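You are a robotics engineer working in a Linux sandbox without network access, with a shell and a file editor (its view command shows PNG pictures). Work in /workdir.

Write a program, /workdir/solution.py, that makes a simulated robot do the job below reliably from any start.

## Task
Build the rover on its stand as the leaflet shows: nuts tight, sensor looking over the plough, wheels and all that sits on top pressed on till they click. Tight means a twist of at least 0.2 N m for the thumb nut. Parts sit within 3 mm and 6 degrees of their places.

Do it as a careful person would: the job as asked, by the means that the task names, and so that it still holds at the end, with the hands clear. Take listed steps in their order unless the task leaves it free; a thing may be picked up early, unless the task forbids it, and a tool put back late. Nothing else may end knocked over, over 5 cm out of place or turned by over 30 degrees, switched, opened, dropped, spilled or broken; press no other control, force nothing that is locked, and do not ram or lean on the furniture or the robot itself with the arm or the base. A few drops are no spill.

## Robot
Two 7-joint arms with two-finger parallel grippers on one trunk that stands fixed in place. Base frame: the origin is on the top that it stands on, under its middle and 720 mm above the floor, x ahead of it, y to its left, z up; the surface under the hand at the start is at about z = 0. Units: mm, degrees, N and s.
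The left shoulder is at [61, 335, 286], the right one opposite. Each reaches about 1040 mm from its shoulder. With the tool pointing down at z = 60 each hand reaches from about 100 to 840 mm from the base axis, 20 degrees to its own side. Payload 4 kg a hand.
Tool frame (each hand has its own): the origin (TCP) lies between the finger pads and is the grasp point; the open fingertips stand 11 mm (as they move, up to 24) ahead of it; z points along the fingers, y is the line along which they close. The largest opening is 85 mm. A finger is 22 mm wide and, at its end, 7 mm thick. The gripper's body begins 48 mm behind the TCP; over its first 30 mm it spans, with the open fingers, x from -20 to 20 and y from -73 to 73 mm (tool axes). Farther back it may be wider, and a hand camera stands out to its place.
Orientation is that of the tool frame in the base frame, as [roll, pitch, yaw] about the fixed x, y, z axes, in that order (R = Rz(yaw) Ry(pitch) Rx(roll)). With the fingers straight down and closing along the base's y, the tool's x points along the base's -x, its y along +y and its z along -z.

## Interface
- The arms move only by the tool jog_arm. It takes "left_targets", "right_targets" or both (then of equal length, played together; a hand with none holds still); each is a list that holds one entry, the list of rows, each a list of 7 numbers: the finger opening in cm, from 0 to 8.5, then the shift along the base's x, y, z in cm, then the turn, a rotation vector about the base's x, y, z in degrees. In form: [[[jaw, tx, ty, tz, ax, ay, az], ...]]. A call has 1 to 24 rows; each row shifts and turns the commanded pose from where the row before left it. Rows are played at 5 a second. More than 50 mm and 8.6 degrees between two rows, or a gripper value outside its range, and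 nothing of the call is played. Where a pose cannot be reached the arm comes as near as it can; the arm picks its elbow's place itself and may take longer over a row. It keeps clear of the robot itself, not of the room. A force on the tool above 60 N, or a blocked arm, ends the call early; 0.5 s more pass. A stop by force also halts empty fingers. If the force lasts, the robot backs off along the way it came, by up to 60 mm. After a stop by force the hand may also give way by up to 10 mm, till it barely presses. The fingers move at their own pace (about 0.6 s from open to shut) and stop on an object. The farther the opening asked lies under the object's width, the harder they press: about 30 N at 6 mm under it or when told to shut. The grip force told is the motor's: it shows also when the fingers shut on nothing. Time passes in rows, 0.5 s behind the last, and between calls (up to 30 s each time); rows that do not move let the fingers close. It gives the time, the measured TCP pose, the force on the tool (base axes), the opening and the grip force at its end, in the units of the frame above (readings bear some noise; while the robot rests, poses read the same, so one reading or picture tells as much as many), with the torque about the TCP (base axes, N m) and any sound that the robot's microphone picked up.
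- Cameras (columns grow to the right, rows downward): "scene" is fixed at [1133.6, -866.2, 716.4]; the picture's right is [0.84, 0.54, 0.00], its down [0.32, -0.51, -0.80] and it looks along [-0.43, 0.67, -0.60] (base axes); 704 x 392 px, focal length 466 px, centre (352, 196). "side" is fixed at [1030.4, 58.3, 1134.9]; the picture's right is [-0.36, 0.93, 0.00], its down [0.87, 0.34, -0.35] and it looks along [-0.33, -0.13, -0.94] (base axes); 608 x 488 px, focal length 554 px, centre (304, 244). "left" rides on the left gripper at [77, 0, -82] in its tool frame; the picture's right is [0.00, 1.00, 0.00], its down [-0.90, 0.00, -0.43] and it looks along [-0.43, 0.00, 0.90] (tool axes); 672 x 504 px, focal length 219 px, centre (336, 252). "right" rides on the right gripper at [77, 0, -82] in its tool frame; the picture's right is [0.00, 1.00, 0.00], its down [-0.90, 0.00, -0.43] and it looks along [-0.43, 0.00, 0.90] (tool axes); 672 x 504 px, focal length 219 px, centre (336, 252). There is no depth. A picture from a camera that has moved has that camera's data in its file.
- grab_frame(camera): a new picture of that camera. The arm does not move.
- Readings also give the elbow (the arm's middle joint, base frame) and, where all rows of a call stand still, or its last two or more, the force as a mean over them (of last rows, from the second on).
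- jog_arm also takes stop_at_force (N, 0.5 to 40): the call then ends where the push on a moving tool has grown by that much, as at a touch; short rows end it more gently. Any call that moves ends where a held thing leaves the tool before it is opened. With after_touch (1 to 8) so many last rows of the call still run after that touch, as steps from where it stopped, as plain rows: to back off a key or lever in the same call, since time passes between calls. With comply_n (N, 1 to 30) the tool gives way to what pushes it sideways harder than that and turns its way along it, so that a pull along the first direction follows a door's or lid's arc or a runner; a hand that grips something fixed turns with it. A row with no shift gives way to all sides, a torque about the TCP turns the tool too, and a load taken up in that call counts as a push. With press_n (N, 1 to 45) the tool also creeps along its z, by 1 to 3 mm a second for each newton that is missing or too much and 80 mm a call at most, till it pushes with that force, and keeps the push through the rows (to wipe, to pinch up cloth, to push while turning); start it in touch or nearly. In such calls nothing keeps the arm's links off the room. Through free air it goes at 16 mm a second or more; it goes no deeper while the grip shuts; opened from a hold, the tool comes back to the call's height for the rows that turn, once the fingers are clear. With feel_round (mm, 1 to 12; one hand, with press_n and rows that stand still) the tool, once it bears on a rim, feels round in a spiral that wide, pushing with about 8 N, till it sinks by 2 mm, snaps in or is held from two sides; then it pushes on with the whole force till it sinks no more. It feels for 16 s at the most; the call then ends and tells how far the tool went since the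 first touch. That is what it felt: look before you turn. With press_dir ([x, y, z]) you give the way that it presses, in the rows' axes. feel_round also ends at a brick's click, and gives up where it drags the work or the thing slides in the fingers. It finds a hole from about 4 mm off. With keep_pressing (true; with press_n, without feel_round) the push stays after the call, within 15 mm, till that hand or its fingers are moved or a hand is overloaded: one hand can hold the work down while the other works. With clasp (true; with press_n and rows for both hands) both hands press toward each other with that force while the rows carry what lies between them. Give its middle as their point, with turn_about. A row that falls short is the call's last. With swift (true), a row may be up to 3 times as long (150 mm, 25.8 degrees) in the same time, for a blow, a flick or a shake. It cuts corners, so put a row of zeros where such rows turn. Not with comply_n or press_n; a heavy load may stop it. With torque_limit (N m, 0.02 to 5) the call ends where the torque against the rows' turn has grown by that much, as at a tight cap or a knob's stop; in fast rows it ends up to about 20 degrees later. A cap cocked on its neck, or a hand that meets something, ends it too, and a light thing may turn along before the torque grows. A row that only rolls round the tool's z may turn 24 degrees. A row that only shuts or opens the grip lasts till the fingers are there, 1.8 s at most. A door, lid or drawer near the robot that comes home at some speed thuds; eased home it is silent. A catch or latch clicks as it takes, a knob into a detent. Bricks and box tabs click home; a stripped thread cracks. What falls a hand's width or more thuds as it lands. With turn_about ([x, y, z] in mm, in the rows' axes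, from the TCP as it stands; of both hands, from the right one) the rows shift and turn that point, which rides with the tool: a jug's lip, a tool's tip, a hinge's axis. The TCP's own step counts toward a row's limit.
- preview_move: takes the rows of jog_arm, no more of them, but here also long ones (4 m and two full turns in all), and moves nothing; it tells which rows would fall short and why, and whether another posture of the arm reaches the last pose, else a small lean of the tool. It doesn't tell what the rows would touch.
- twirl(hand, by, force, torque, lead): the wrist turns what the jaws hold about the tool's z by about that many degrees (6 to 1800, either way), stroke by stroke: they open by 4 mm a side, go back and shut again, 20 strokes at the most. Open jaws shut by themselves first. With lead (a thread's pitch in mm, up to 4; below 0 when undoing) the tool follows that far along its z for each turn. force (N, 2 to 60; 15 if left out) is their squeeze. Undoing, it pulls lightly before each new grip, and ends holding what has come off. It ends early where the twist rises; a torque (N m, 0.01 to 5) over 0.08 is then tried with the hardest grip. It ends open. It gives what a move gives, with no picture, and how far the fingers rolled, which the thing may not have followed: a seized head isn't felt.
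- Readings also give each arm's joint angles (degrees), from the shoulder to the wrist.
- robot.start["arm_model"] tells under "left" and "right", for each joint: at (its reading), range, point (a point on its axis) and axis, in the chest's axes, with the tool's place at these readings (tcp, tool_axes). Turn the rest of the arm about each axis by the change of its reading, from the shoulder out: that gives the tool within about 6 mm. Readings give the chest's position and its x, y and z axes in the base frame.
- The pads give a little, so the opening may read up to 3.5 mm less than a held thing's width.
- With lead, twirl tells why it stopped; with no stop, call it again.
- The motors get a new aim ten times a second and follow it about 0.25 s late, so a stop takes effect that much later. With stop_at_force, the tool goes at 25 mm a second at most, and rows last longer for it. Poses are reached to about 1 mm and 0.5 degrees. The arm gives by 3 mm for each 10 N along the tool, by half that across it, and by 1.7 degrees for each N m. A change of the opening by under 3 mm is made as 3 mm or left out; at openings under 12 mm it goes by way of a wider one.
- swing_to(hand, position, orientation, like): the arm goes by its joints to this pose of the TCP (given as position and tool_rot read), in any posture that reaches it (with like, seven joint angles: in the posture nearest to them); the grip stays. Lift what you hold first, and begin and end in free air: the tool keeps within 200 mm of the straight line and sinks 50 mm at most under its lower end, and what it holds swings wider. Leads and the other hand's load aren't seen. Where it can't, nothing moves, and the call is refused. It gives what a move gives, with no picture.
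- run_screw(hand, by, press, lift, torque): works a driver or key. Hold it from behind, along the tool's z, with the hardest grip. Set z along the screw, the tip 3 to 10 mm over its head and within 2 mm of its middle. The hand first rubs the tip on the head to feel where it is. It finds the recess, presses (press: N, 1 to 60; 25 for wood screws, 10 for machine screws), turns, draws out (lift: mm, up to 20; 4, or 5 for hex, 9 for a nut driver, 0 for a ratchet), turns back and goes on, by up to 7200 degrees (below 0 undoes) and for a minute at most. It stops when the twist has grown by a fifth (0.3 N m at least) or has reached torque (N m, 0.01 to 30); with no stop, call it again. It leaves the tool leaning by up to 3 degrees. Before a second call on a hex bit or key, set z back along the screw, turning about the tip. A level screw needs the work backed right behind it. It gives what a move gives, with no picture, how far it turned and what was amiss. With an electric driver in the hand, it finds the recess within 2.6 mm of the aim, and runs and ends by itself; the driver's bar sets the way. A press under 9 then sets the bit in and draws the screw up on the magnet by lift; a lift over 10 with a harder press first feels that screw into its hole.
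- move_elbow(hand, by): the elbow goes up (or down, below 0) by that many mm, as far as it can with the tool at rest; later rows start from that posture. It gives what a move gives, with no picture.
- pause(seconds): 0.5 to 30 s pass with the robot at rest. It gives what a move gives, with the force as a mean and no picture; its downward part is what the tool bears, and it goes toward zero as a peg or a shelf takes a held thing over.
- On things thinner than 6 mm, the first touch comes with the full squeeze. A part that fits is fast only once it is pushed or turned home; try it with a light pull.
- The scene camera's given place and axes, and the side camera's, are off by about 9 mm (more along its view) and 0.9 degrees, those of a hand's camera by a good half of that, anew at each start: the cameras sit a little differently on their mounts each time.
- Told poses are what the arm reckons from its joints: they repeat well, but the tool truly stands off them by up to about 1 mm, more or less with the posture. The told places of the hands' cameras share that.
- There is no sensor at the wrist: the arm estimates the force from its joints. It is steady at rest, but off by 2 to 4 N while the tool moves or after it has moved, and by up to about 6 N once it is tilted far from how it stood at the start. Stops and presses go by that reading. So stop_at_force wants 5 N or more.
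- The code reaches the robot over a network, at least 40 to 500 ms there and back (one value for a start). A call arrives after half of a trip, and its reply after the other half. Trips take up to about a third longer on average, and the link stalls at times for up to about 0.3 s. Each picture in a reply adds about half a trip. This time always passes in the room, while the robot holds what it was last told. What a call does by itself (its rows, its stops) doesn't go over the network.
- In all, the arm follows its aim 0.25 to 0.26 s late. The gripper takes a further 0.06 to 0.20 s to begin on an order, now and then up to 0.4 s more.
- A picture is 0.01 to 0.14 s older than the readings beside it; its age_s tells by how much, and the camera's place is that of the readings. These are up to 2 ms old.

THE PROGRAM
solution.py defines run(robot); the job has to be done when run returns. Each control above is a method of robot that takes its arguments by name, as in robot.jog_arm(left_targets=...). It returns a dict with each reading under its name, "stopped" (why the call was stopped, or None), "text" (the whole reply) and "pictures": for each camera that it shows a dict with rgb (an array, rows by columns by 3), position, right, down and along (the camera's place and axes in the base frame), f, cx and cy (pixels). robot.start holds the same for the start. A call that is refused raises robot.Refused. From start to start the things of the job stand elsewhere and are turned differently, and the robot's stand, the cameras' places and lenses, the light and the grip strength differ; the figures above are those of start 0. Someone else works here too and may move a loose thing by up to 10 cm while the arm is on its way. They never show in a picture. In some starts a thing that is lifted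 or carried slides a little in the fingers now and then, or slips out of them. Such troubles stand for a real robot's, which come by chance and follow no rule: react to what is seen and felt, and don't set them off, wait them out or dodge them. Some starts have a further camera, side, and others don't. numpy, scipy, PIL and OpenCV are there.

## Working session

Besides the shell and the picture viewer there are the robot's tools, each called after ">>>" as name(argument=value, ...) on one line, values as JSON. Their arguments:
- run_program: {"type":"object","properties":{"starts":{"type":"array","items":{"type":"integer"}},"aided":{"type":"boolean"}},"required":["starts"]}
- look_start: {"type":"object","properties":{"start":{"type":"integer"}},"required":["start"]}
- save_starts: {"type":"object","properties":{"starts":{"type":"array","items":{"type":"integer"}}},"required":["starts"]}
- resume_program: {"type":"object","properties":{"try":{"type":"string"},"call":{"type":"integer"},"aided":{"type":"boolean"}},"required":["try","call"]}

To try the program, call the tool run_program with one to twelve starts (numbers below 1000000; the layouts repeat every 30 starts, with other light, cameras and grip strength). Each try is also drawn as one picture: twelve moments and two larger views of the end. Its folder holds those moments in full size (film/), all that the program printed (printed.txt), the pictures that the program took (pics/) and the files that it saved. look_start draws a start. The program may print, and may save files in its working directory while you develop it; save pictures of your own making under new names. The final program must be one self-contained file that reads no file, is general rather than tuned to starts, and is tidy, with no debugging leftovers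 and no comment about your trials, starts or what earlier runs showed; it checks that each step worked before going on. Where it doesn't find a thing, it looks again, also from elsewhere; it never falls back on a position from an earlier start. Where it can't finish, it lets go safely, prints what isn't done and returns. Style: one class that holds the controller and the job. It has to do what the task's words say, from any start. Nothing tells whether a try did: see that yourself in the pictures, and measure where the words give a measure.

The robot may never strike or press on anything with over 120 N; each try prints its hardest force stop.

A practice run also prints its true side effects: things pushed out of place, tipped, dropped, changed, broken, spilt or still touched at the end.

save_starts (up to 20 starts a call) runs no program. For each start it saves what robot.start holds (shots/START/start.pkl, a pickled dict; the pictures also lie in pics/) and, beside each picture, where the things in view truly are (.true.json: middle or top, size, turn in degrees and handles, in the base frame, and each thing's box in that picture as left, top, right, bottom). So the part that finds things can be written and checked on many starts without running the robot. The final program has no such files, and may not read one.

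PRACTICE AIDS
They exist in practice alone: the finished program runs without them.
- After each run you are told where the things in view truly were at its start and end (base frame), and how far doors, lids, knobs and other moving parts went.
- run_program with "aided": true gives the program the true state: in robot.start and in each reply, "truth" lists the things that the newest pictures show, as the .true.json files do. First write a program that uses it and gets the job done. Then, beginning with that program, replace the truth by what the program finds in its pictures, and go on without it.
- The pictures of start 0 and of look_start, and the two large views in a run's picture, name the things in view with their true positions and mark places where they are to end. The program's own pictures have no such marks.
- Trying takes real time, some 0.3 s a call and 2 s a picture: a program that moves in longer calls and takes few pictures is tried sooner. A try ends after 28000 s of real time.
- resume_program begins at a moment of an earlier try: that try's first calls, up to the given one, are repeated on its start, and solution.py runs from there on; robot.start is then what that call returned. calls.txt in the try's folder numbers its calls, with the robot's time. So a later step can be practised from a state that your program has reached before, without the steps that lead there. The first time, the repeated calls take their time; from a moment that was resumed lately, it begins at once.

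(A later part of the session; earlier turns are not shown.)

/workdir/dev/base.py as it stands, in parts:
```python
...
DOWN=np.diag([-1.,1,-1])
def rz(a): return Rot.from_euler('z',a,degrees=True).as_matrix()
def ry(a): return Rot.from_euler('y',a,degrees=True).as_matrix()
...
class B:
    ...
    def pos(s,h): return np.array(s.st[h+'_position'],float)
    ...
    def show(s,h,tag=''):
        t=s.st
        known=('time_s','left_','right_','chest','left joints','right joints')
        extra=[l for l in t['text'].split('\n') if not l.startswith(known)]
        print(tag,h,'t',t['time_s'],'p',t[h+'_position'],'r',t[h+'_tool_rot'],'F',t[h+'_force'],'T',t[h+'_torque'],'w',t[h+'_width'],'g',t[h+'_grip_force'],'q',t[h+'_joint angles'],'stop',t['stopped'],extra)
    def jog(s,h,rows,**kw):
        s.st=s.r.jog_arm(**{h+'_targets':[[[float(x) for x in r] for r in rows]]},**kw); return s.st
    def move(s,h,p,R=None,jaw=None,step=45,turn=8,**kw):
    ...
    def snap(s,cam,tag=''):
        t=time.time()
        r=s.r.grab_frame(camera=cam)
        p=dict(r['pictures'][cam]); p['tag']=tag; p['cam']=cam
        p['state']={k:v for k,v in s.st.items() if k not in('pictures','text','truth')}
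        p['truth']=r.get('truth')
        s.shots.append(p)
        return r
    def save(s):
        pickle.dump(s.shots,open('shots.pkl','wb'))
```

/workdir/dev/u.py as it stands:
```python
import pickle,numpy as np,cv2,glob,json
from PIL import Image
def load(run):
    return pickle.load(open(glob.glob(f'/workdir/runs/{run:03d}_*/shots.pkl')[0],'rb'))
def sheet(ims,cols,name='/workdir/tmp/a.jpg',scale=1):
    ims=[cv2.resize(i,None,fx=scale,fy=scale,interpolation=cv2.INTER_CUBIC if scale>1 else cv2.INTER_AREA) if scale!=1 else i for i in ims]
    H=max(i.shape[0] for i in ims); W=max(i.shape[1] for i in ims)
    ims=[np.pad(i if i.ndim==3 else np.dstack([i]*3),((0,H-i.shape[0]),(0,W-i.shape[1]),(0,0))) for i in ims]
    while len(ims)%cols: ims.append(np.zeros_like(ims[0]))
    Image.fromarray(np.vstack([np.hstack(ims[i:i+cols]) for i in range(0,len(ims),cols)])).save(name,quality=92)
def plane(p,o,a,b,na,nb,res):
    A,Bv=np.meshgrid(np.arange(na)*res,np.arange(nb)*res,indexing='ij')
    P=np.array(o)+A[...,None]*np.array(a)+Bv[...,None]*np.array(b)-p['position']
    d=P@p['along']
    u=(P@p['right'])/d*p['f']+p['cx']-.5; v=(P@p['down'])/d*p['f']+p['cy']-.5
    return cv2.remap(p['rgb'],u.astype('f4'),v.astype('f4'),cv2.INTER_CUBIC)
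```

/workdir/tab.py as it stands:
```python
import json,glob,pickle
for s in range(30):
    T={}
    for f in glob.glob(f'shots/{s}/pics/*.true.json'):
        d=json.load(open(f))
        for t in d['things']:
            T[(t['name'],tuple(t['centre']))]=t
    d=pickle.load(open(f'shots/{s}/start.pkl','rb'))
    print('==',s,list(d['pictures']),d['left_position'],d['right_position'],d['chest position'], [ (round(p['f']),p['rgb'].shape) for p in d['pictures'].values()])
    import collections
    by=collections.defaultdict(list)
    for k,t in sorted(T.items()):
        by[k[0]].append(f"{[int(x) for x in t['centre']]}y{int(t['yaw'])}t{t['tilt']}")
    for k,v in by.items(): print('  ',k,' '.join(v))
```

View /workdir/tmp/a.jpg

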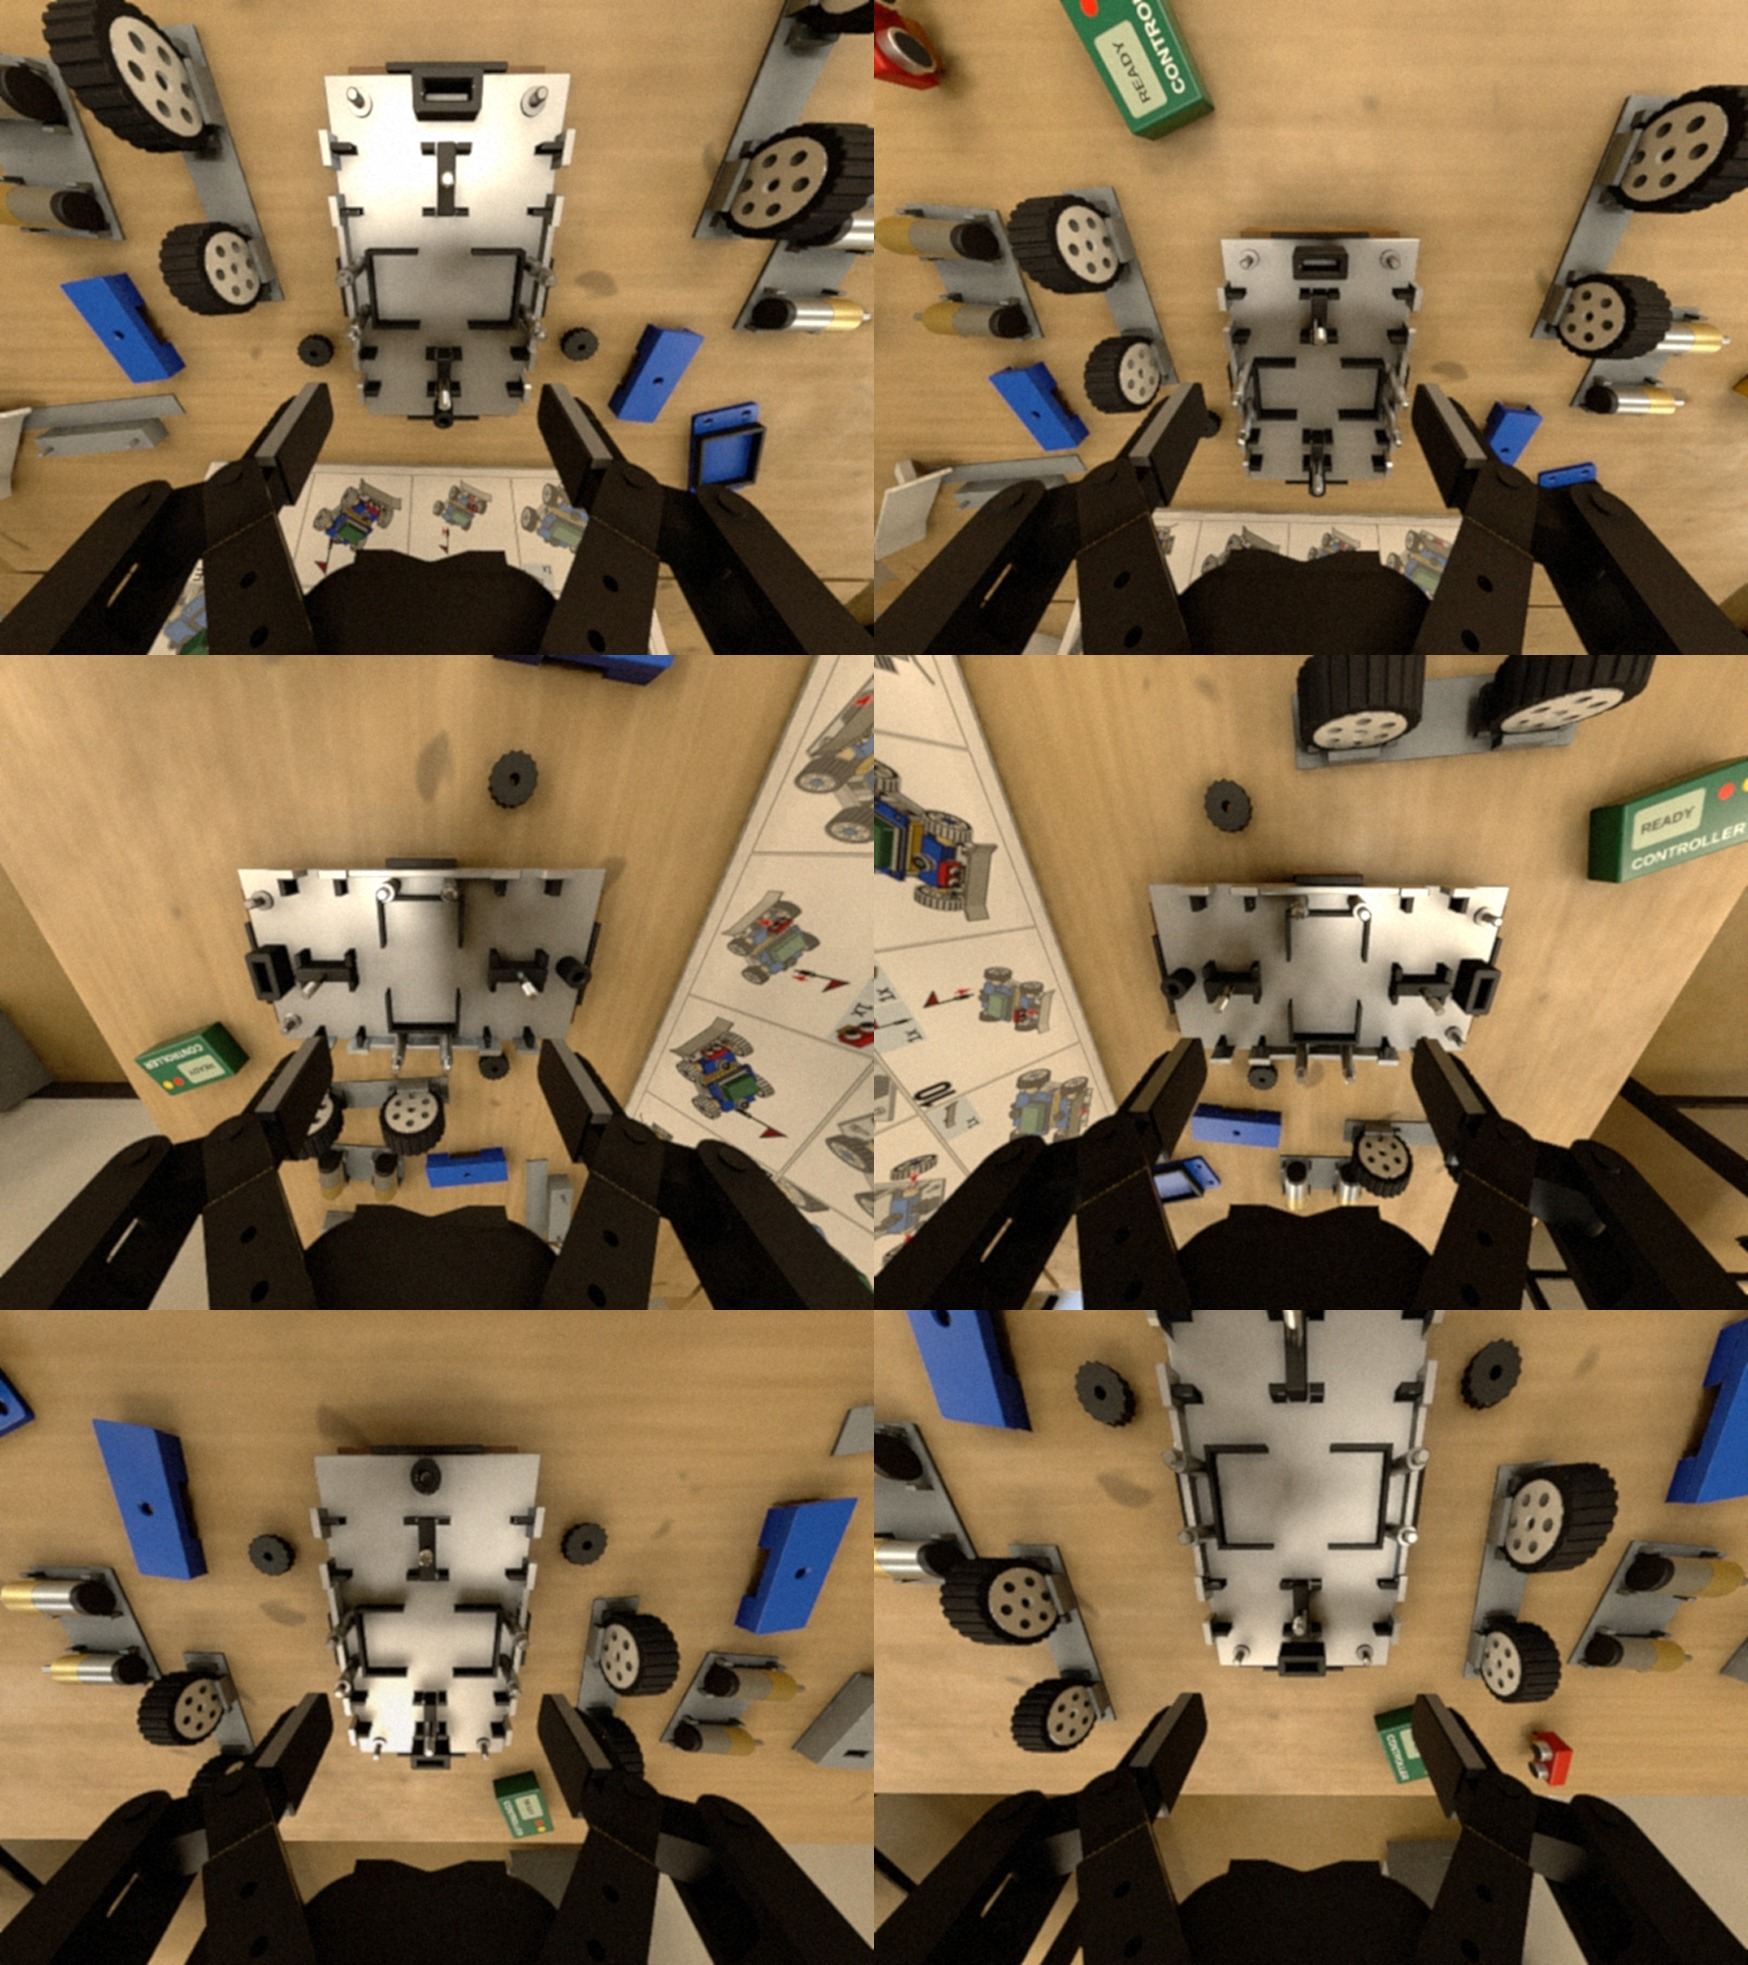

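```bash
cd /workdir/dev; cat > sharp.py <<'E'
from u import *
for s in range(30):
    d=pickle.load(open(f'../shots/{s}/start.pkl','rb'))
    o=[]
    for h in('left','right'):
        g=d['pictures'][h]['rgb'].astype('f4').mean(2)
        gs=cv2.GaussianBlur(g,(0,0),0.6)
        gm=np.hypot(cv2.Sobel(gs,5,1,0),cv2.Sobel(gs,5,0,1))/8
        rng=cv2.dilate(gs,np.ones((9,9)))-cv2.erode(gs,np.ones((9,9)))
        m=(rng>60); m[:300]=0
        sh=np.percentile((gm/np.maximum(rng,1))[m],95)
        nz=np.median(abs(g-cv2.GaussianBlur(g,(0,0),1.5))[:280])
        p=d['pictures'][h]
        o.append(f"{h} sharp {sh:.2f} noise {nz:.1f} med {np.median(p['rgb'][:280].reshape(-1,3),0)} f {p['f']}")
    print(s,*o)
d=pickle.load(open(f'../shots/0/start.pkl','rb'))
from scipy.spatial.transform import Rotation as Rot
np.set_printoptions(precision=2,suppress=True)
for s in (0,7):
  d=pickle.load(open(f'../shots/{s}/start.pkl','rb'))
  for h in('left','right'):
    m=d['arm_model'][h]; R=np.eye(3); t=np.zeros(3); o=[]
    for q,p,a in zip(m['at'],m['point'],m['axis']):
        p=np.array(p);a=np.array(a); o.append(f'{R@p+t} {R@a}')
        r=Rot.from_rotvec(-q*a/np.linalg.norm(a),degrees=True).as_matrix()
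        t=t+R@(p-r@p); R=R@r
    print(h,*o,R@m['tcp']+t,(R@np.array(m['tool_axes']).T).ravel())
E
python3 sharp.py
```

```text
0 left sharp 0.33 noise 0.8 med [151. 125.  91.] f 219.4 right sharp 0.30 noise 2.0 med [177. 141.  95.] f 219.4
1 left sharp 0.41 noise 1.3 med [132. 115.  86.] f 219.4 right sharp 0.41 noise 1.9 med [185. 151. 108.] f 219.4
2 left sharp 0.31 noise 0.8 med [216. 184. 141.] f 219.4 right sharp 0.36 noise 1.3 med [203. 168. 118.] f 219.4
3 left sharp 0.36 noise 0.9 med [175. 151. 119.] f 219.4 right sharp 0.37 noise 1.8 med [235. 188. 138.] f 219.4
4 left sharp 0.28 noise 0.8 med [190. 167. 129.] f 219.4 right sharp 0.32 noise 1.2 med [208. 170. 120.] f 219.4
5 left sharp 0.36 noise 1.3 med [169. 147. 115.] f 219.4 right sharp 0.35 noise 1.8 med [178. 156. 118.] f 219.4
6 left sharp 0.38 noise 0.8 med [159. 129.  91.] f 219.4 right sharp 0.35 noise 2.1 med [169. 132.  90.] f 219.4
7 left sharp 0.33 noise 0.9 med [194. 161. 124.] f 219.4 right sharp 0.43 noise 1.7 med [196. 166. 124.] f 219.4
8 left sharp 0.33 noise 1.2 med [184. 148. 110.] f 219.4 right sharp 0.38 noise 1.9 med [220. 175. 123.] f 219.4
9 left sharp 0.36 noise 0.9 med [186. 165. 133.] f 219.4 right sharp 0.30 noise 1.6 med [199. 168. 127.] f 219.4
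10 left sharp 0.38 noise 1.1 med [199. 165. 124.] f 219.4 right sharp 0.38 noise 1.3 med [185. 145. 103.] f 219.4
11 left sharp 0.38 noise 1.0 med [179. 153. 115.] f 219.4 right sharp 0.30 noise 1.1 med [187. 160. 116.] f 219.4
12 left sharp 0.38 noise 1.3 med [155. 131.  97.] f 219.4 right sharp 0.38 noise 1.8 med [203. 173. 129.] f 219.4
13 left sharp 0.37 noise 1.3 med [149. 120.  82.] f 219.4 right sharp 0.36 noise 0.9 med [181. 157. 122.] f 219.4
14 left sharp 0.34 noise 0.9 med [181. 146. 106.] f 219.4 right sharp 0.37 noise 1.2 med [185. 154. 112.] f 219.4
15 left sharp 0.39 noise 1.4 med [176. 150. 115.] f 219.4 right sharp 0.37 noise 1.2 med [190. 162. 132.] f 219.4
16 left sharp 0.32 noise 0.7 med [190. 168. 127.] f 219.4 right sharp 0.35 noise 1.4 med [211. 179. 133.] f 219.4
17 left sharp 0.36 noise 0.9 med [180. 145. 107.] f 219.4 right sharp 0.39 noise 1.2 med [171. 139. 100.] f 219.4
18 left sharp 0.38 noise 1.5 med [139. 111.  79.] f 219.4 right sharp 0.39 noise 1.1 med [153. 125.  94.] f 219.4
19 left sharp 0.35 noise 1.8 med [137. 119.  95.] f 219.4 right sharp 0.39 noise 1.3 med [190. 165. 128.] f 219.4
20 left sharp 0.38 noise 1.0 med [175. 140. 100.] f 219.4 right sharp 0.38 noise 1.9 med [206. 165. 111.] f 219.4
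21 left sharp 0.39 noise 1.7 med [132. 110.  81.] f 219.4 right sharp 0.41 noise 1.8 med [173. 136. 101.] f 219.4
22 left sharp 0.34 noise 0.9 med [198. 162. 113.] f 219.4 right sharp 0.33 noise 0.9 med [175. 146. 107.] f 219.4
23 left sharp 0.37 noise 1.1 med [123. 105.  77.] f 219.4 right sharp 0.34 noise 1.2 med [193. 161. 115.] f 219.4
24 left sharp 0.39 noise 1.1 med [161. 135.  98.] f 219.4 right sharp 0.36 noise 1.3 med [133. 114.  81.] f 219.4
25 left sharp 0.42 noise 1.0 med [169. 149. 114.] f 219.4 right sharp 0.35 noise 1.2 med [151. 131.  97.] f 219.4
26 left sharp 0.32 noise 1.1 med [143. 125.  93.] f 219.4 right sharp 0.31 noise 1.4 med [177. 149. 108.] f 219.4
27 left sharp 0.42 noise 1.5 med [154. 131.  99.] f 219.4 right sharp 0.41 noise 1.4 med [175. 142. 104.] f 219.4
28 left sharp 0.38 noise 1.6 med [137. 113.  82.] f 219.4 right sharp 0.36 noise 1.3 med [150. 128. 100.] f 219.4
29 left sharp 0.39 noise 1.3 med [138. 118.  88.] f 219.4 right sharp 0.38 noise 1.5 med [217. 172. 127.] f 219.4
left [  60.   330.  -128.3] [ 0.  0. -1.] [ 59.95 335.39   0.  ] [-0.  1.  0.] [ 60.01 341.73 210.41] [-0.  0.  1.] [ 60.02 335.36 420.8 ] [-0.  1. -0.] [ 59.92 328.99 629.2 ] [-0. -0.  1.] [ 59.99 328.78 735.15] [-0.  1.  0.] [ 60.01 328.65 902.55] [-0. -0.  1.] [  59.97  328.72 1044.65] [-1.  0. -0. -0. -1. -0. -0. -0.  1.]
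right [  60.  -330.  -128.3] [0. 0. 1.] [  59.99 -335.39   -0.  ] [-0.  1.  0.] [  59.96 -341.73  210.38] [ 0.  0. -1.] [  59.99 -335.34  420.83] [-0.  1. -0.] [  60.06 -328.96  629.19] [-0. -0. -1.] [  60.08 -328.8   735.15] [-0.  1. -0.] [  60.1  -328.6   902.55] [-0. -0. -1.] [  60.19 -328.62 1044.65] [-1. -0.  0.  0. -1.  0.  0.  0.  1.]
left [  60.   330.  -128.3] [ 0.  0. -1.] [ 59.98 335.34   0.  ] [0. 1. 0.] [ 59.96 341.77 210.47] [-0.  0.  1.] [ 60.02 335.39 420.79] [0. 1. 0.] [ 59.98 329.03 629.13] [-0.  0.  1.] [ 59.99 328.86 735.08] [0. 1. 0.] [ 59.93 328.59 902.48] [-0. -0.  1.] [  59.89  328.5  1044.58] [-1. -0. -0.  0. -1. -0. -0. -0.  1.]
right [  60.  -330.  -128.3] [0. 0. 1.] [  59.98 -335.34    0.  ] [0. 1. 0.] [  60.05 -341.77  210.41] [ 0. -0. -1.] [  60.09 -335.42  420.73] [ 0.  1. -0.] [  60.03 -328.98  629.12] [ 0. -0. -1.] [  60.11 -328.82  734.97] [ 0.  1. -0.] [  60.02 -328.65  902.38] [-0. -0. -1.] [  60.03 -328.65 1044.48] [-1. -0.  0.  0. -1.  0.  0.  0.  1.]
```

```bash
cd /workdir; python3 tab.py | grep -A8 "== 27"; cat >> dev/base.py <<'E'
def ik(h,p,R,psi=0):
    sg=1 if h=='left' else -1
    S=np.array([60,sg*330,285.8]); W=np.array(p)-309.5*R[:,2]
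    d=W-S; L=np.linalg.norm(d); a,b=420.8,314.3
    if L>a+b-1: return None
    u=d/L; up=np.array([0,0,1.])-u*u[2]; up/=np.linalg.norm(up)
    up=up*np.cos(np.radians(psi))+np.cross(u,up)*np.sin(np.radians(psi))
    x=(a*a-b*b+L*L)/2/L; E=x*u+np.sqrt(a*a-x*x)*up
    e=E/a; f=(d-E)/b
    A=lambda v:(np.degrees(np.arctan2(v[1],v[0])),np.degrees(np.arccos(np.clip(v[2],-1,1))))
    q1,q2=A(e); M=rz(q1)@ry(q2)
    q3,q4=A(M.T@f); M=M@rz(q3)@ry(q4)
    q5,q6=A(M.T@R[:,2]); M=M@rz(q5)@ry(q6)
    q7=A(-M.T@R[:,0])[0]
    return [-sg*q1,q2,sg*q3,q4,sg*q5,q6,sg*q7]
def swing(b,h,p,R):
    q=ik(h,p,R)
    if q is None: print('noik',p); return False
    t=time.time(); t0=b.st['time_s']
    try: b.st=b.r.swing_to(hand=h,position=[float(x) for x in p],orientation=[float(x) for x in Rot.from_matrix(R).as_euler('xyz',degrees=True)],like=[float(x) for x in q])
    except b.r.Refused as e: print('refused',e); return False
    print('swing',np.round(q),b.st[h+'_joint angles'],np.round(b.pos(h)-p,1),round(b.st['time_s']-t0,1),round(time.time()-t,1),b.st['stopped'])
    return True
def orbit(b,h,c,tag,views,safe=230):
    for yaw,tilt,dist,z in views:
        R=rz(yaw)@ry(-tilt)@DOWN
        p=np.array([c[0],c[1],z])+rz(yaw)@[dist,0,0]
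        q=ik(h,p,R)
        if q is None or abs(q[5])>116 or abs(q[6])>174 or abs(q[4])>174: print('skip',tag,yaw); continue
        if not swing(b,h,[p[0],p[1],max(z,safe)],R): continue
        b.move(h,p,R)
        if b.st['stopped']: b.show(h,tag)
        b.snap(h,tag)
        b.move(h,[p[0],p[1],max(z,safe)],R)
E
cat > dev/e2.py <<'E'
def run(robot):
    b=B(robot); t=time.time()
    h='right'
    swing(b,'left',[480,400,330],DOWN)
    C=(578,-200)
    orbit(b,h,C,'chassis',[(y,0,40,150) for y in (0,-90,-180,-270)])
    orbit(b,h,C,'chassis_low',[(0,25,-30,150),(-90,45,-30,125),(-180,35,-70,120),(-270,45,-30,125)])
    orbit(b,h,(C[0]+70,C[1]),'front',[(y,0,30,110) for y in (0,-90,-180,-270)])
    orbit(b,h,(C[0]-70,C[1]),'rear',[(y,0,30,110) for y in (-90,-180,-270)])
    T={}
    for t_ in robot.start['truth']: T.setdefault(t_['name'],[]).append(t_)
    for n,z in (('drive motor',50),('motor clamp',45),('deck',45),('thumb nut',45),('rover wheel',85)):
        o=min(T[n],key=lambda o:(o['centre'][1]+o['centre'][0]*.3))
        orbit(b,h,o['centre'],n,[(y,0,35,z) for y in (0,-90,-180,-270)],safe=180)
        orbit(b,h,o['centre'],n,[(y,40,10,z+15) for y in (-180,-270)],safe=180)
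        b.save()
    print(time.time()-t,b.st['time_s'])
E
cat dev/base.py dev/e2.py > solution.py
```

```text
== 27 ['scene', 'right', 'left', 'side'] [456.4, 53.6, 372.9] [456.4, -295.6, 348.2] [-0.1, -0.1, 286.0] [(387, (392, 704, 3)), (219, (504, 672, 3)), (219, (504, 672, 3)), (534, (488, 608, 3))]
   controller [749, 65, 12]y165t0
   deck [655, -539, 8]y-122t0
   drive motor [559, 92, 16]y-97t90 [618, 85, 16]y-97t90 [753, -368, 16]y-90t90 [813, -368, 16]y-90t90
   motor clamp [454, -456, 9]y-86t0 [833, 149, 9]y84t0
   plough [459, 190, 14]y-71t35
   rover battery [325, -520, 13]y-145t0
   rover wheel [536, -361, 33]y83t90 [629, -372, 33]y83t90 [654, -35, 33]y98t90 [747, -22, 33]y98t90
   thumb nut [439, -317, 8]y-81t0 [477, -75, 8]y62t0
```

>>> run_program(starts=[27], aided=true)

```text
start 27: the program ran to its end; ended at 399 s after 153 calls; force stops 0; side effects: none; picture: runs/006_start27/film.png
truly, at the start (base frame, mm): drive motor middle [813.0, -368.0, 16.0], turned -90.0 degrees; drive motor middle [753.0, -368.0, 16.0], turned -90.0 degrees; motor clamp middle [454.0, -456.0, 9.0], turned -86.0 degrees; drive motor middle [618.0, 85.0, 16.0], turned -97.0 degrees; drive motor middle [559.0, 92.0, 16.0], turned -97.0 degrees; motor clamp middle [833.0, 149.0, 9.0], turned 84.0 degrees; rover battery middle [325.0, -520.0, 13.0], turned -145.0 degrees; thumb nut middle [477.0, -75.0, 8.0], turned 62.0 degrees; thumb nut middle [439.0, -317.0, 8.0], turned -81.0 degrees; rover wheel middle [629.0, -372.0, 33.0], turned 83.0 degrees; rover wheel middle [747.0, -22.0, 33.0], turned 98.0 degrees; rover wheel middle [536.0, -361.0, 33.0], turned 83.0 degrees; rover wheel middle [654.0, -35.0, 33.0], turned 98.0 degrees; deck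 middle [655.0, -539.0, 8.0], turned -122.0 degrees; controller middle [749.0, 65.0, 12.0], turned 165.0 degrees; plough middle [459.0, 190.0, 14.0], turned -71.0 degrees
truly, at the end (base frame, mm): drive motor middle [813.0, -368.0, 16.0], turned -90.0 degrees; drive motor middle [753.0, -368.0, 16.0], turned -90.0 degrees; motor clamp middle [454.0, -456.0, 9.0], turned -86.0 degrees; drive motor middle [618.0, 85.0, 16.0], turned -97.0 degrees; drive motor middle [559.0, 92.0, 16.0], turned -97.0 degrees; motor clamp middle [833.0, 149.0, 9.0], turned 84.0 degrees; rover battery middle [325.0, -520.0, 13.0], turned -145.0 degrees; thumb nut middle [477.0, -75.0, 8.0], turned 62.0 degrees; thumb nut middle [439.0, -317.0, 8.0], turned -81.0 degrees; rover wheel middle [629.0, -372.0, 33.0], turned 83.0 degrees; rover wheel middle [747.0, -22.0, 33.0], turned 98.0 degrees; rover wheel middle [536.0, -361.0, 33.0], turned 83.0 degrees; rover wheel middle [654.0, -35.0, 33.0], turned 98.0 degrees; deck middle [683.0, -474.0, 8.0], turned -122.0 degrees; controller middle [749.0, 65.0, 12.0], turned 165.0 degrees; plough middle [459.0, 190.0, 14.0], turned -71.0 degrees
16.   26.   -0.   97.    0.   56. -164.] [-15.9, 26.0, 1.1, 97.7, -0.6, 56.2, -162.9] [-0.5 -0.5  0.2] 4.7 2.3 None
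swing [-22.  24.   0. 102.  -0.  55. 112.] [-23.4, 23.7, -1.6, 101.7, 0.9, 54.6, 111.3] [0.3 0.3 0. ] 14.6 7.0 None
swing [-19.  19.   0. 110.  -0.  52.  19.] [-17.9, 18.5, 2.0, 109.8, -0.7, 51.6, 20.3] [ 0.5 -0.1  0. ] 5.6 2.6 None
swing [-13.  21.  -0. 106.   0.  53. -77.] [-12.4, 21.3, 1.4, 105.6, -0.9, 53.1, -75.8] [-0.1 -0.3 -0.5] 5.8 2.9 None
swing [-12.  49.   0.  68.   8. 102.  11.] [-12.5, 49.0, -0.4, 68.4, 8.2, 101.9, 11.0] [ 0.4  0.3 -0.1] 5.4 2.4 None
swing [-39.  38.  -0.  91. -31.  80. -38.] [-37.9, 38.2, 1.4, 91.1, -31.2, 80.3, -37.2] [-0.4  0.1  0.2] 3.4 1.5 None
swing [ -18.   56.   -0.   39.    0.   85. -162.] [-17.8, 56.4, 2.0, 38.8, -1.7, 84.9, -160.9] [0.2 0.3 0.6] 7.2 3.3 None
swing [-22.  52.  -0.  47.   0.  80. 112.] [-22.9, 52.4, -1.2, 47.3, 0.8, 80.2, 112.0] [0.5 0.3 0.2] 14.7 7.2 None
swing [-20.  45.  -0.  62.   0.  73.  20.] [-20.4, 45.0, 0.5, 62.4, -0.5, 72.6, 21.0] [-0.5  0.  -0.2] 5.5 2.8 None
swing [-16.  48.   0.  55.  -0.  76. -74.] [-16.1, 48.4, 0.6, 55.6, -0.4, 76.0, -73.2] [ 0.1  0.7 -0.4] 5.7 2.6 None
skip deck -180
swing [-34.  73.  -0.  16. -35. 112. -63.] [-34.2, 73.1, -3.1, 15.5, -32.2, 112.0, -64.2] [0.  0.1 0. ] 2.8 1.3 None
skip thumb nut 0
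swing [ -3.  18.  -0. 110.   0.  52.  93.] [-5.7, 18.5, -2.6, 109.9, 0.8, 51.6, 92.7] [0.  0.2 0.3] 8.9 4.6 None
swing [  2.  14.  -0. 116.   0.  50.  -2.] [3.8, 14.4, 2.3, 116.0, -0.9, 49.6, -0.7] [ 0.1  0.  -0.3] 5.8 2.8 None
swing [  7.  19.  -0. 110.   0.  52. -97.] [9.3, 18.6, 3.1, 109.7, -1.5, 51.6, -95.4] [-0.2 -0.1  0. ] 5.7 2.5 None
swing [ 1. 45.  0. 76. -1. 99. -1.] [0.9, 45.5, -0.5, 75.9, -0.6, 98.6, -1.7] [ 0.2  0.3 -0.1] 5.8 2.6 None
swing [-25.  30.  -0. 109. -39.  67. -41.] [-25.0, 29.6, -0.1, 108.5, -39.0, 66.9, -41.1] [ 0.2  0.  -0.4] 3.1 1.6 None
skip rover wheel 0
swing [-8. 30.  0. 91. -0. 59. 98.] [-8.8, 30.0, -1.4, 90.9, 1.0, 59.0, 97.0] [ 0.1  0.5 -0.3] 7.9 3.6 None
swing [-4. 26.  0. 98. -0. 56.  4.] [-3.7, 25.6, 0.9, 98.5, -0.7, 56.0, 4.9] [ 0.4  0.1 -0.2] 5.7 2.6 None
swing [  0.  29.  -0.  92.   0.  59. -90.] [2.3, 29.3, 2.7, 91.9, -1.4, 58.7, -89.0] [-0.1  0.2  0. ] 5.7 2.6 None
swing [ -3.  59.  -0.  46.   2. 115.   3.] [-3.1, 59.6, -1.1, 45.6, 2.6, 114.9, 2.2] [ 0.1  0.2 -0.8] 5.6 2.7 None
swing [-25.  40.  -0.  86. -37.  76. -48.] [-24.5, 40.4, 0.7, 86.5, -37.3, 76.0, -48.1] [ 0.6 -0.1  0. ] 3.5 1.8 None
207.92927837371826 399.0
```

```bash
cd /workdir/dev; python3 -c "
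from u import *
S=load(6)
for i,s in enumerate(S): print(i,s['tag'],s['position'],end='; ')
sheet([s['rgb'][::-1,::-1][90:,60:-60] for s in S if s['tag']=='chassis_low'],2,scale=1.7)
"
```

```text
0 chassis [ 540.7 -199.1  231.2]; 1 chassis [ 576.9 -162.8  232.3]; 2 chassis [ 614.3 -199.5  232.1]; 3 chassis [ 577.1 -235.7  231.7]; 4 chassis_low [ 443.1 -199.6  192.9]; 5 chassis_low [577.6 -57.8 128.8]; 6 chassis_low [ 577.7 -340.5  128.5]; 7 front [ 600.5 -199.5  192.1]; 8 front [ 647.2 -152.6  191.8]; 9 front [ 694.7 -198.9  192.1]; 10 front [ 646.5 -245.6  193.4]; 11 rear [ 507.5 -152.4  191.9]; 12 rear [ 555.4 -199.8  192.2]; 13 rear [ 507.8 -246.5  192.1]; 14 drive motor [ 752.9 -325.   133. ]; 15 drive motor [ 794.3 -367.   131.3]; 16 drive motor [ 753.2 -409.4  131.3]; 17 motor clamp [ 412.7 -454.5  126.9]; 18 motor clamp [ 454.  -414.5  127.2]; 19 motor clamp [ 495.1 -455.1  126.8]; 20 motor clamp [ 453.8 -496.1  127.6]; 21 motor clamp [ 554.6 -455.7   73.7]; 22 motor clamp [ 454.4 -556.3   73.2]; 23 deck [ 612.1 -538.4  126.3]; 24 deck [ 654.3 -496.9  127.2]; 25 deck [ 697.3 -538.1  127.3]; 26 deck [ 654.8 -580.7  127.5]; 27 deck [ 655.  -639.5   73.5]; 28 thumb nut [ 438.9 -274.1  126.4]; 29 thumb nut [ 479.7 -315.9  127.7]; 30 thumb nut [ 438.6 -357.6  127.2]; 31 thumb nut [ 539.9 -316.    72.7]; 32 thumb nut [ 437.9 -418.1   73.5]; 33 rover wheel [ 535.5 -318.5  166.9]; 34 rover wheel [ 577.5 -359.7  167.1]; 35 rover wheel [ 535.7 -401.8  167. ]; 36 rover wheel [ 637.  -360.4  114.7]; 37 rover wheel [ 535.4 -461.   113.6]; 
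```

View /workdir/tmp/a.jpg

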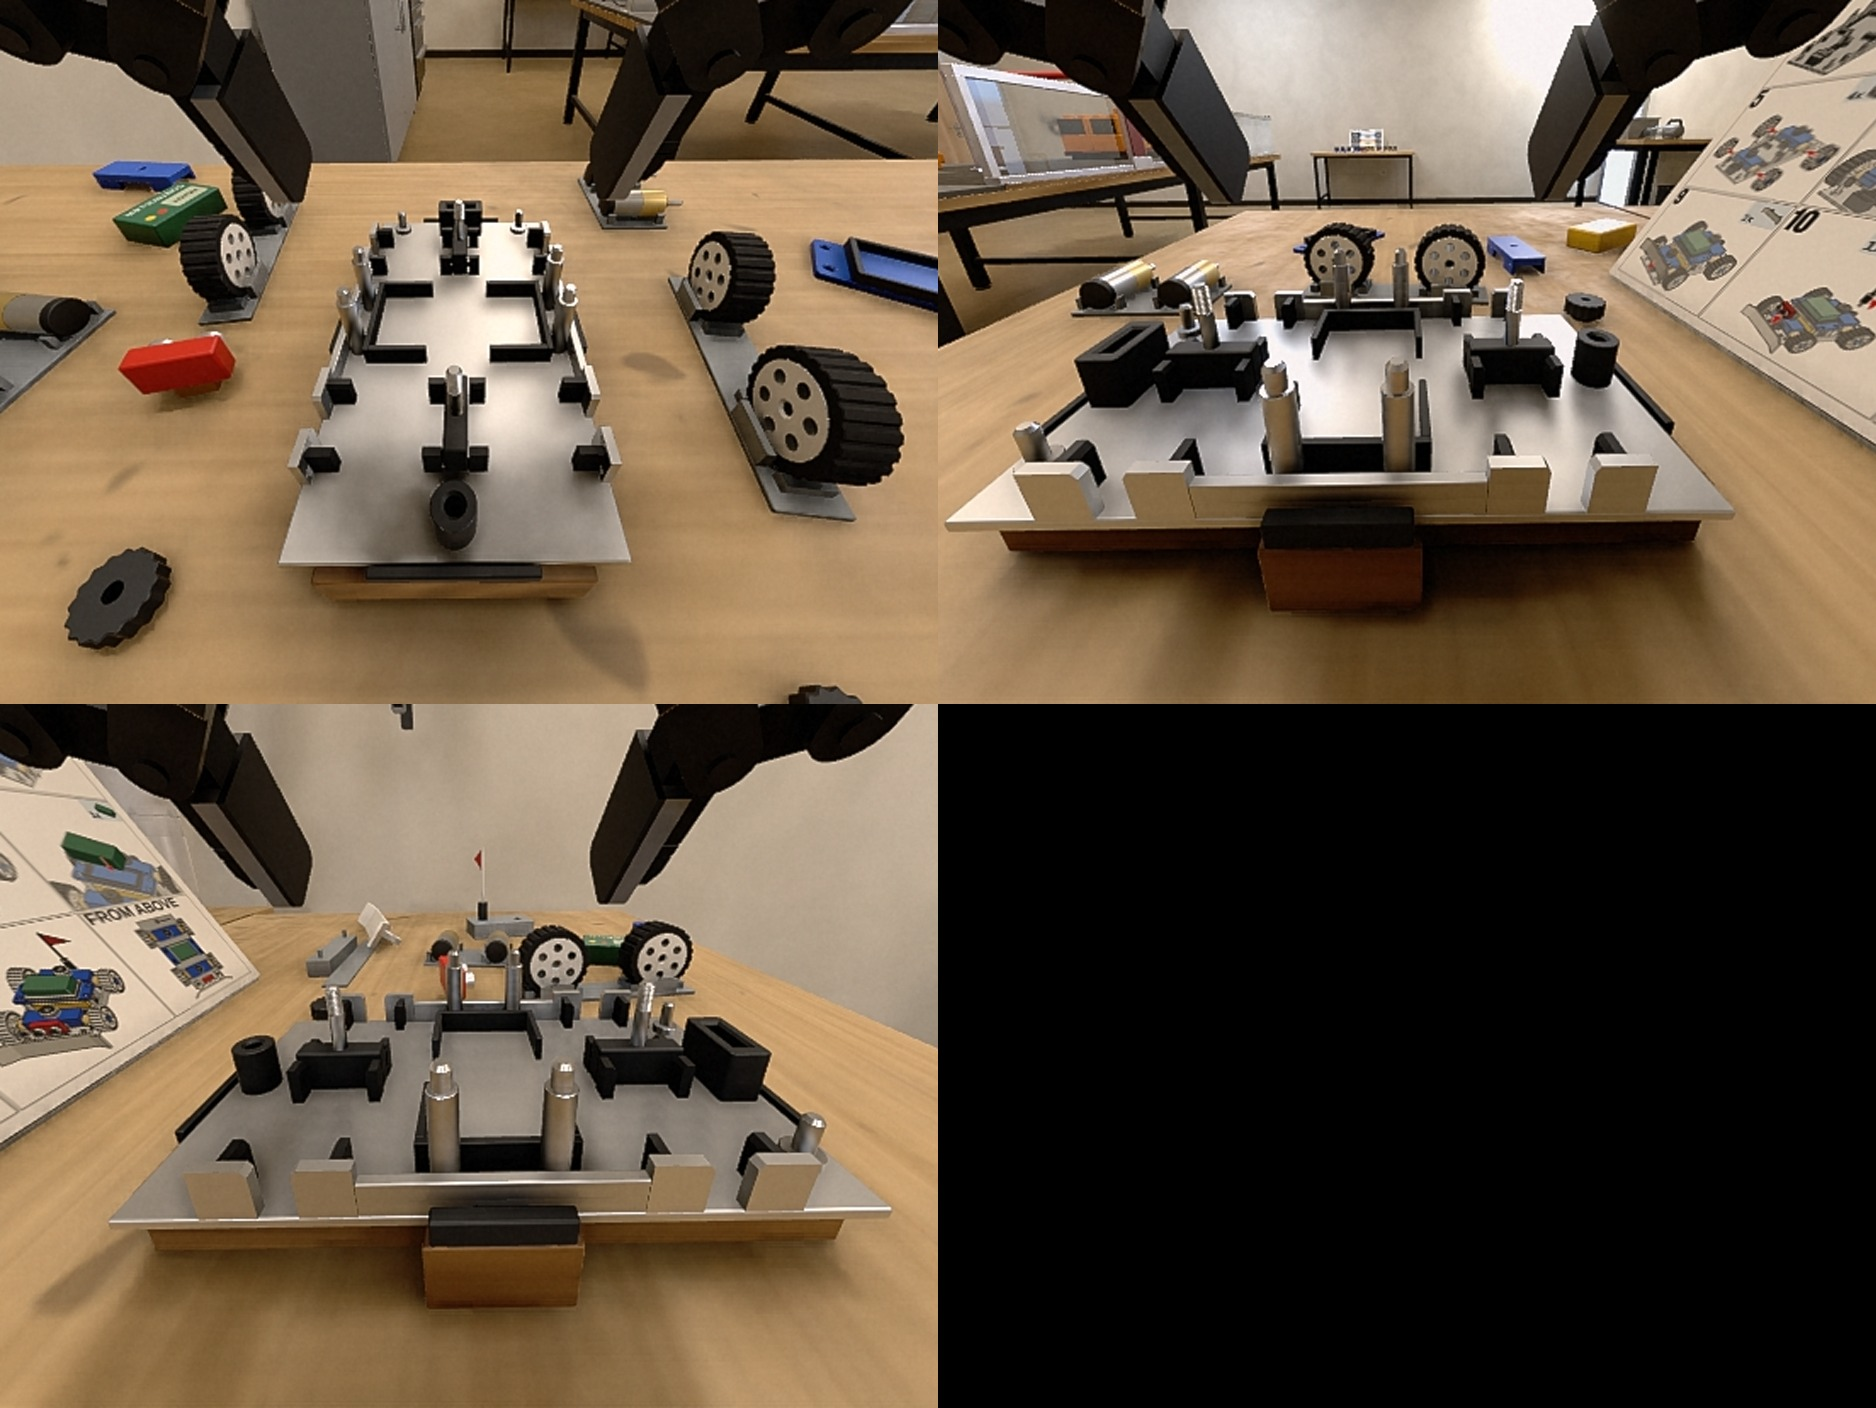

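```bash
cd /workdir/dev; cat >> u.py <<'E'
def proj(p,P):
    P=np.asarray(P,float)-p['position']; d=P@p['along']
    return np.stack([(P@p['right'])/d*p['f']+p['cx']-.5,(P@p['down'])/d*p['f']+p['cy']-.5],-1)
def vcam(p,c,span,n=400):
    "virtual camera at the same place looking at c, upright"
    a=np.array(c,float)-p['position']; D=np.linalg.norm(a); a/=D
    r=-np.cross(p['down'],a); r/=np.linalg.norm(r); d=np.cross(a,r); f=n*D/span
    U,V=np.meshgrid(np.arange(n)+.5-n/2,np.arange(n)+.5-n/2)
    uv=proj(p,p['position']+a*f+U[...,None]*r+V[...,None]*d).astype('f4')
    return dict(position=p['position'],along=a,right=r,down=d,f=f,cx=n/2,cy=n/2,rgb=cv2.remap(p['rgb'],uv[...,0],uv[...,1],cv2.INTER_CUBIC))
def gam(i,g=.7): return (255*(i/255)**g).astype('u1')
E
python3 -c "
from u import *
S=load(6)
ims=[vcam(S[i],(753,-368,16),110)['rgb'] for i in (14,15,16)]+[vcam(S[i],(454,-456,9),110)['rgb'] for i in (19,21,22)]+[vcam(S[i],(439,-317,8),50)['rgb'] for i in (29,31)]+[vcam(S[i],(536,-361,33),100)['rgb'] for i in (33,34,36,37)]+[vcam(S[i],(655,-539,8),140)['rgb'] for i in (23,24,25,27)]
sheet([gam(i) for i in ims],4)
"
cd ..; cat > dev/e3.py <<'E'
def orbit(b,h,c,tag,views,safe=200):
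    for yaw,tilt,dist,z in views:
        R=rz(yaw)@ry(-tilt)@DOWN
        p=np.array([c[0],c[1],z])+rz(yaw)@[dist,0,0]
        q=ik(h,p,R); q2=ik(h,[p[0],p[1],safe],R)
        if q is None or q2 is None or abs(q[5])>116 or abs(q2[5])>116 or abs(q[6])>174 or abs(q[4])>174: print('skip',tag,yaw,tilt); continue
        goyaw(b,h,yaw)
        b.move(h,[p[0],p[1],max(z,safe)],R)
        b.move(h,p,R)
        if b.st['stopped']: b.show(h,tag)
        b.snap(h,tag)
        b.move(h,[p[0],p[1],max(z,safe)],R)
        if tilt: b.move(h,[p[0],p[1],max(z,safe)],rz(yaw)@DOWN)
YAW={'left':0,'right':0}
def goyaw(b,h,yaw):
    d=yaw-YAW[h]; YAW[h]=yaw
    n=int(np.ceil(abs(d)/23))
    if n: b.jog(h,[[b.jaw[h]/10,0,0,0,0,0,d/n]]*n,swift=True)
def run(robot):
    b=B(robot); t=time.time()
    h='left'
    b.move('right',[480,-450,330])
    b.move(h,[560,54,250])
    orbit(b,h,(564,-48),'sensor',[(y,0,35,95) for y in (0,90,180,270)]+[(y,35,0,110) for y in (270,315,0)])
    orbit(b,h,(459,190),'plough',[(y,0,35,70) for y in (0,90,180,270)]+[(y,40,0,70) for y in (270,90,20)],safe=190)
    orbit(b,h,(598,210),'mast',[(y,0,35,160) for y in (0,90,180,270)]+[(y,30,-30,100) for y in (270,180,90,0)],safe=190)
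    orbit(b,h,(749,65),'controller',[(y,0,15,80) for y in (0,90,180,270)]+[(y,40,0,80) for y in (270,0)],safe=190)
    orbit(b,h,(559,92),'motor',[(y,40,0,70) for y in (0,270)],safe=190)
    b.move(h,[500,350,300])
    b.save()
    h='right'
    orbit(b,h,(325,-520),'battery',[(y,0,35,60) for y in (-60,-150,-240)]+[(y,40,0,70) for y in (-200,)],safe=190)
    b.move(h,[520,-450,250]); goyaw(b,h,-180)
    R=ry(10)@rz(180)@DOWN
    for x,z in ((290,215),(340,130),(395,45)):
        for y in (-330,-230,-130,-30):
            if y==-330: b.move(h,[x+40,-330,z+100],R)
            b.move(h,[x,y,z],R); b.snap(h,'leaf')
            if b.st['stopped']: b.show(h)
        b.move(h,[x+40,y,z+100],R)
    b.save()
    print(time.time()-t,b.st['time_s'])
E
cat dev/base.py dev/e3.py > solution.py
```

```text
(no output)
```

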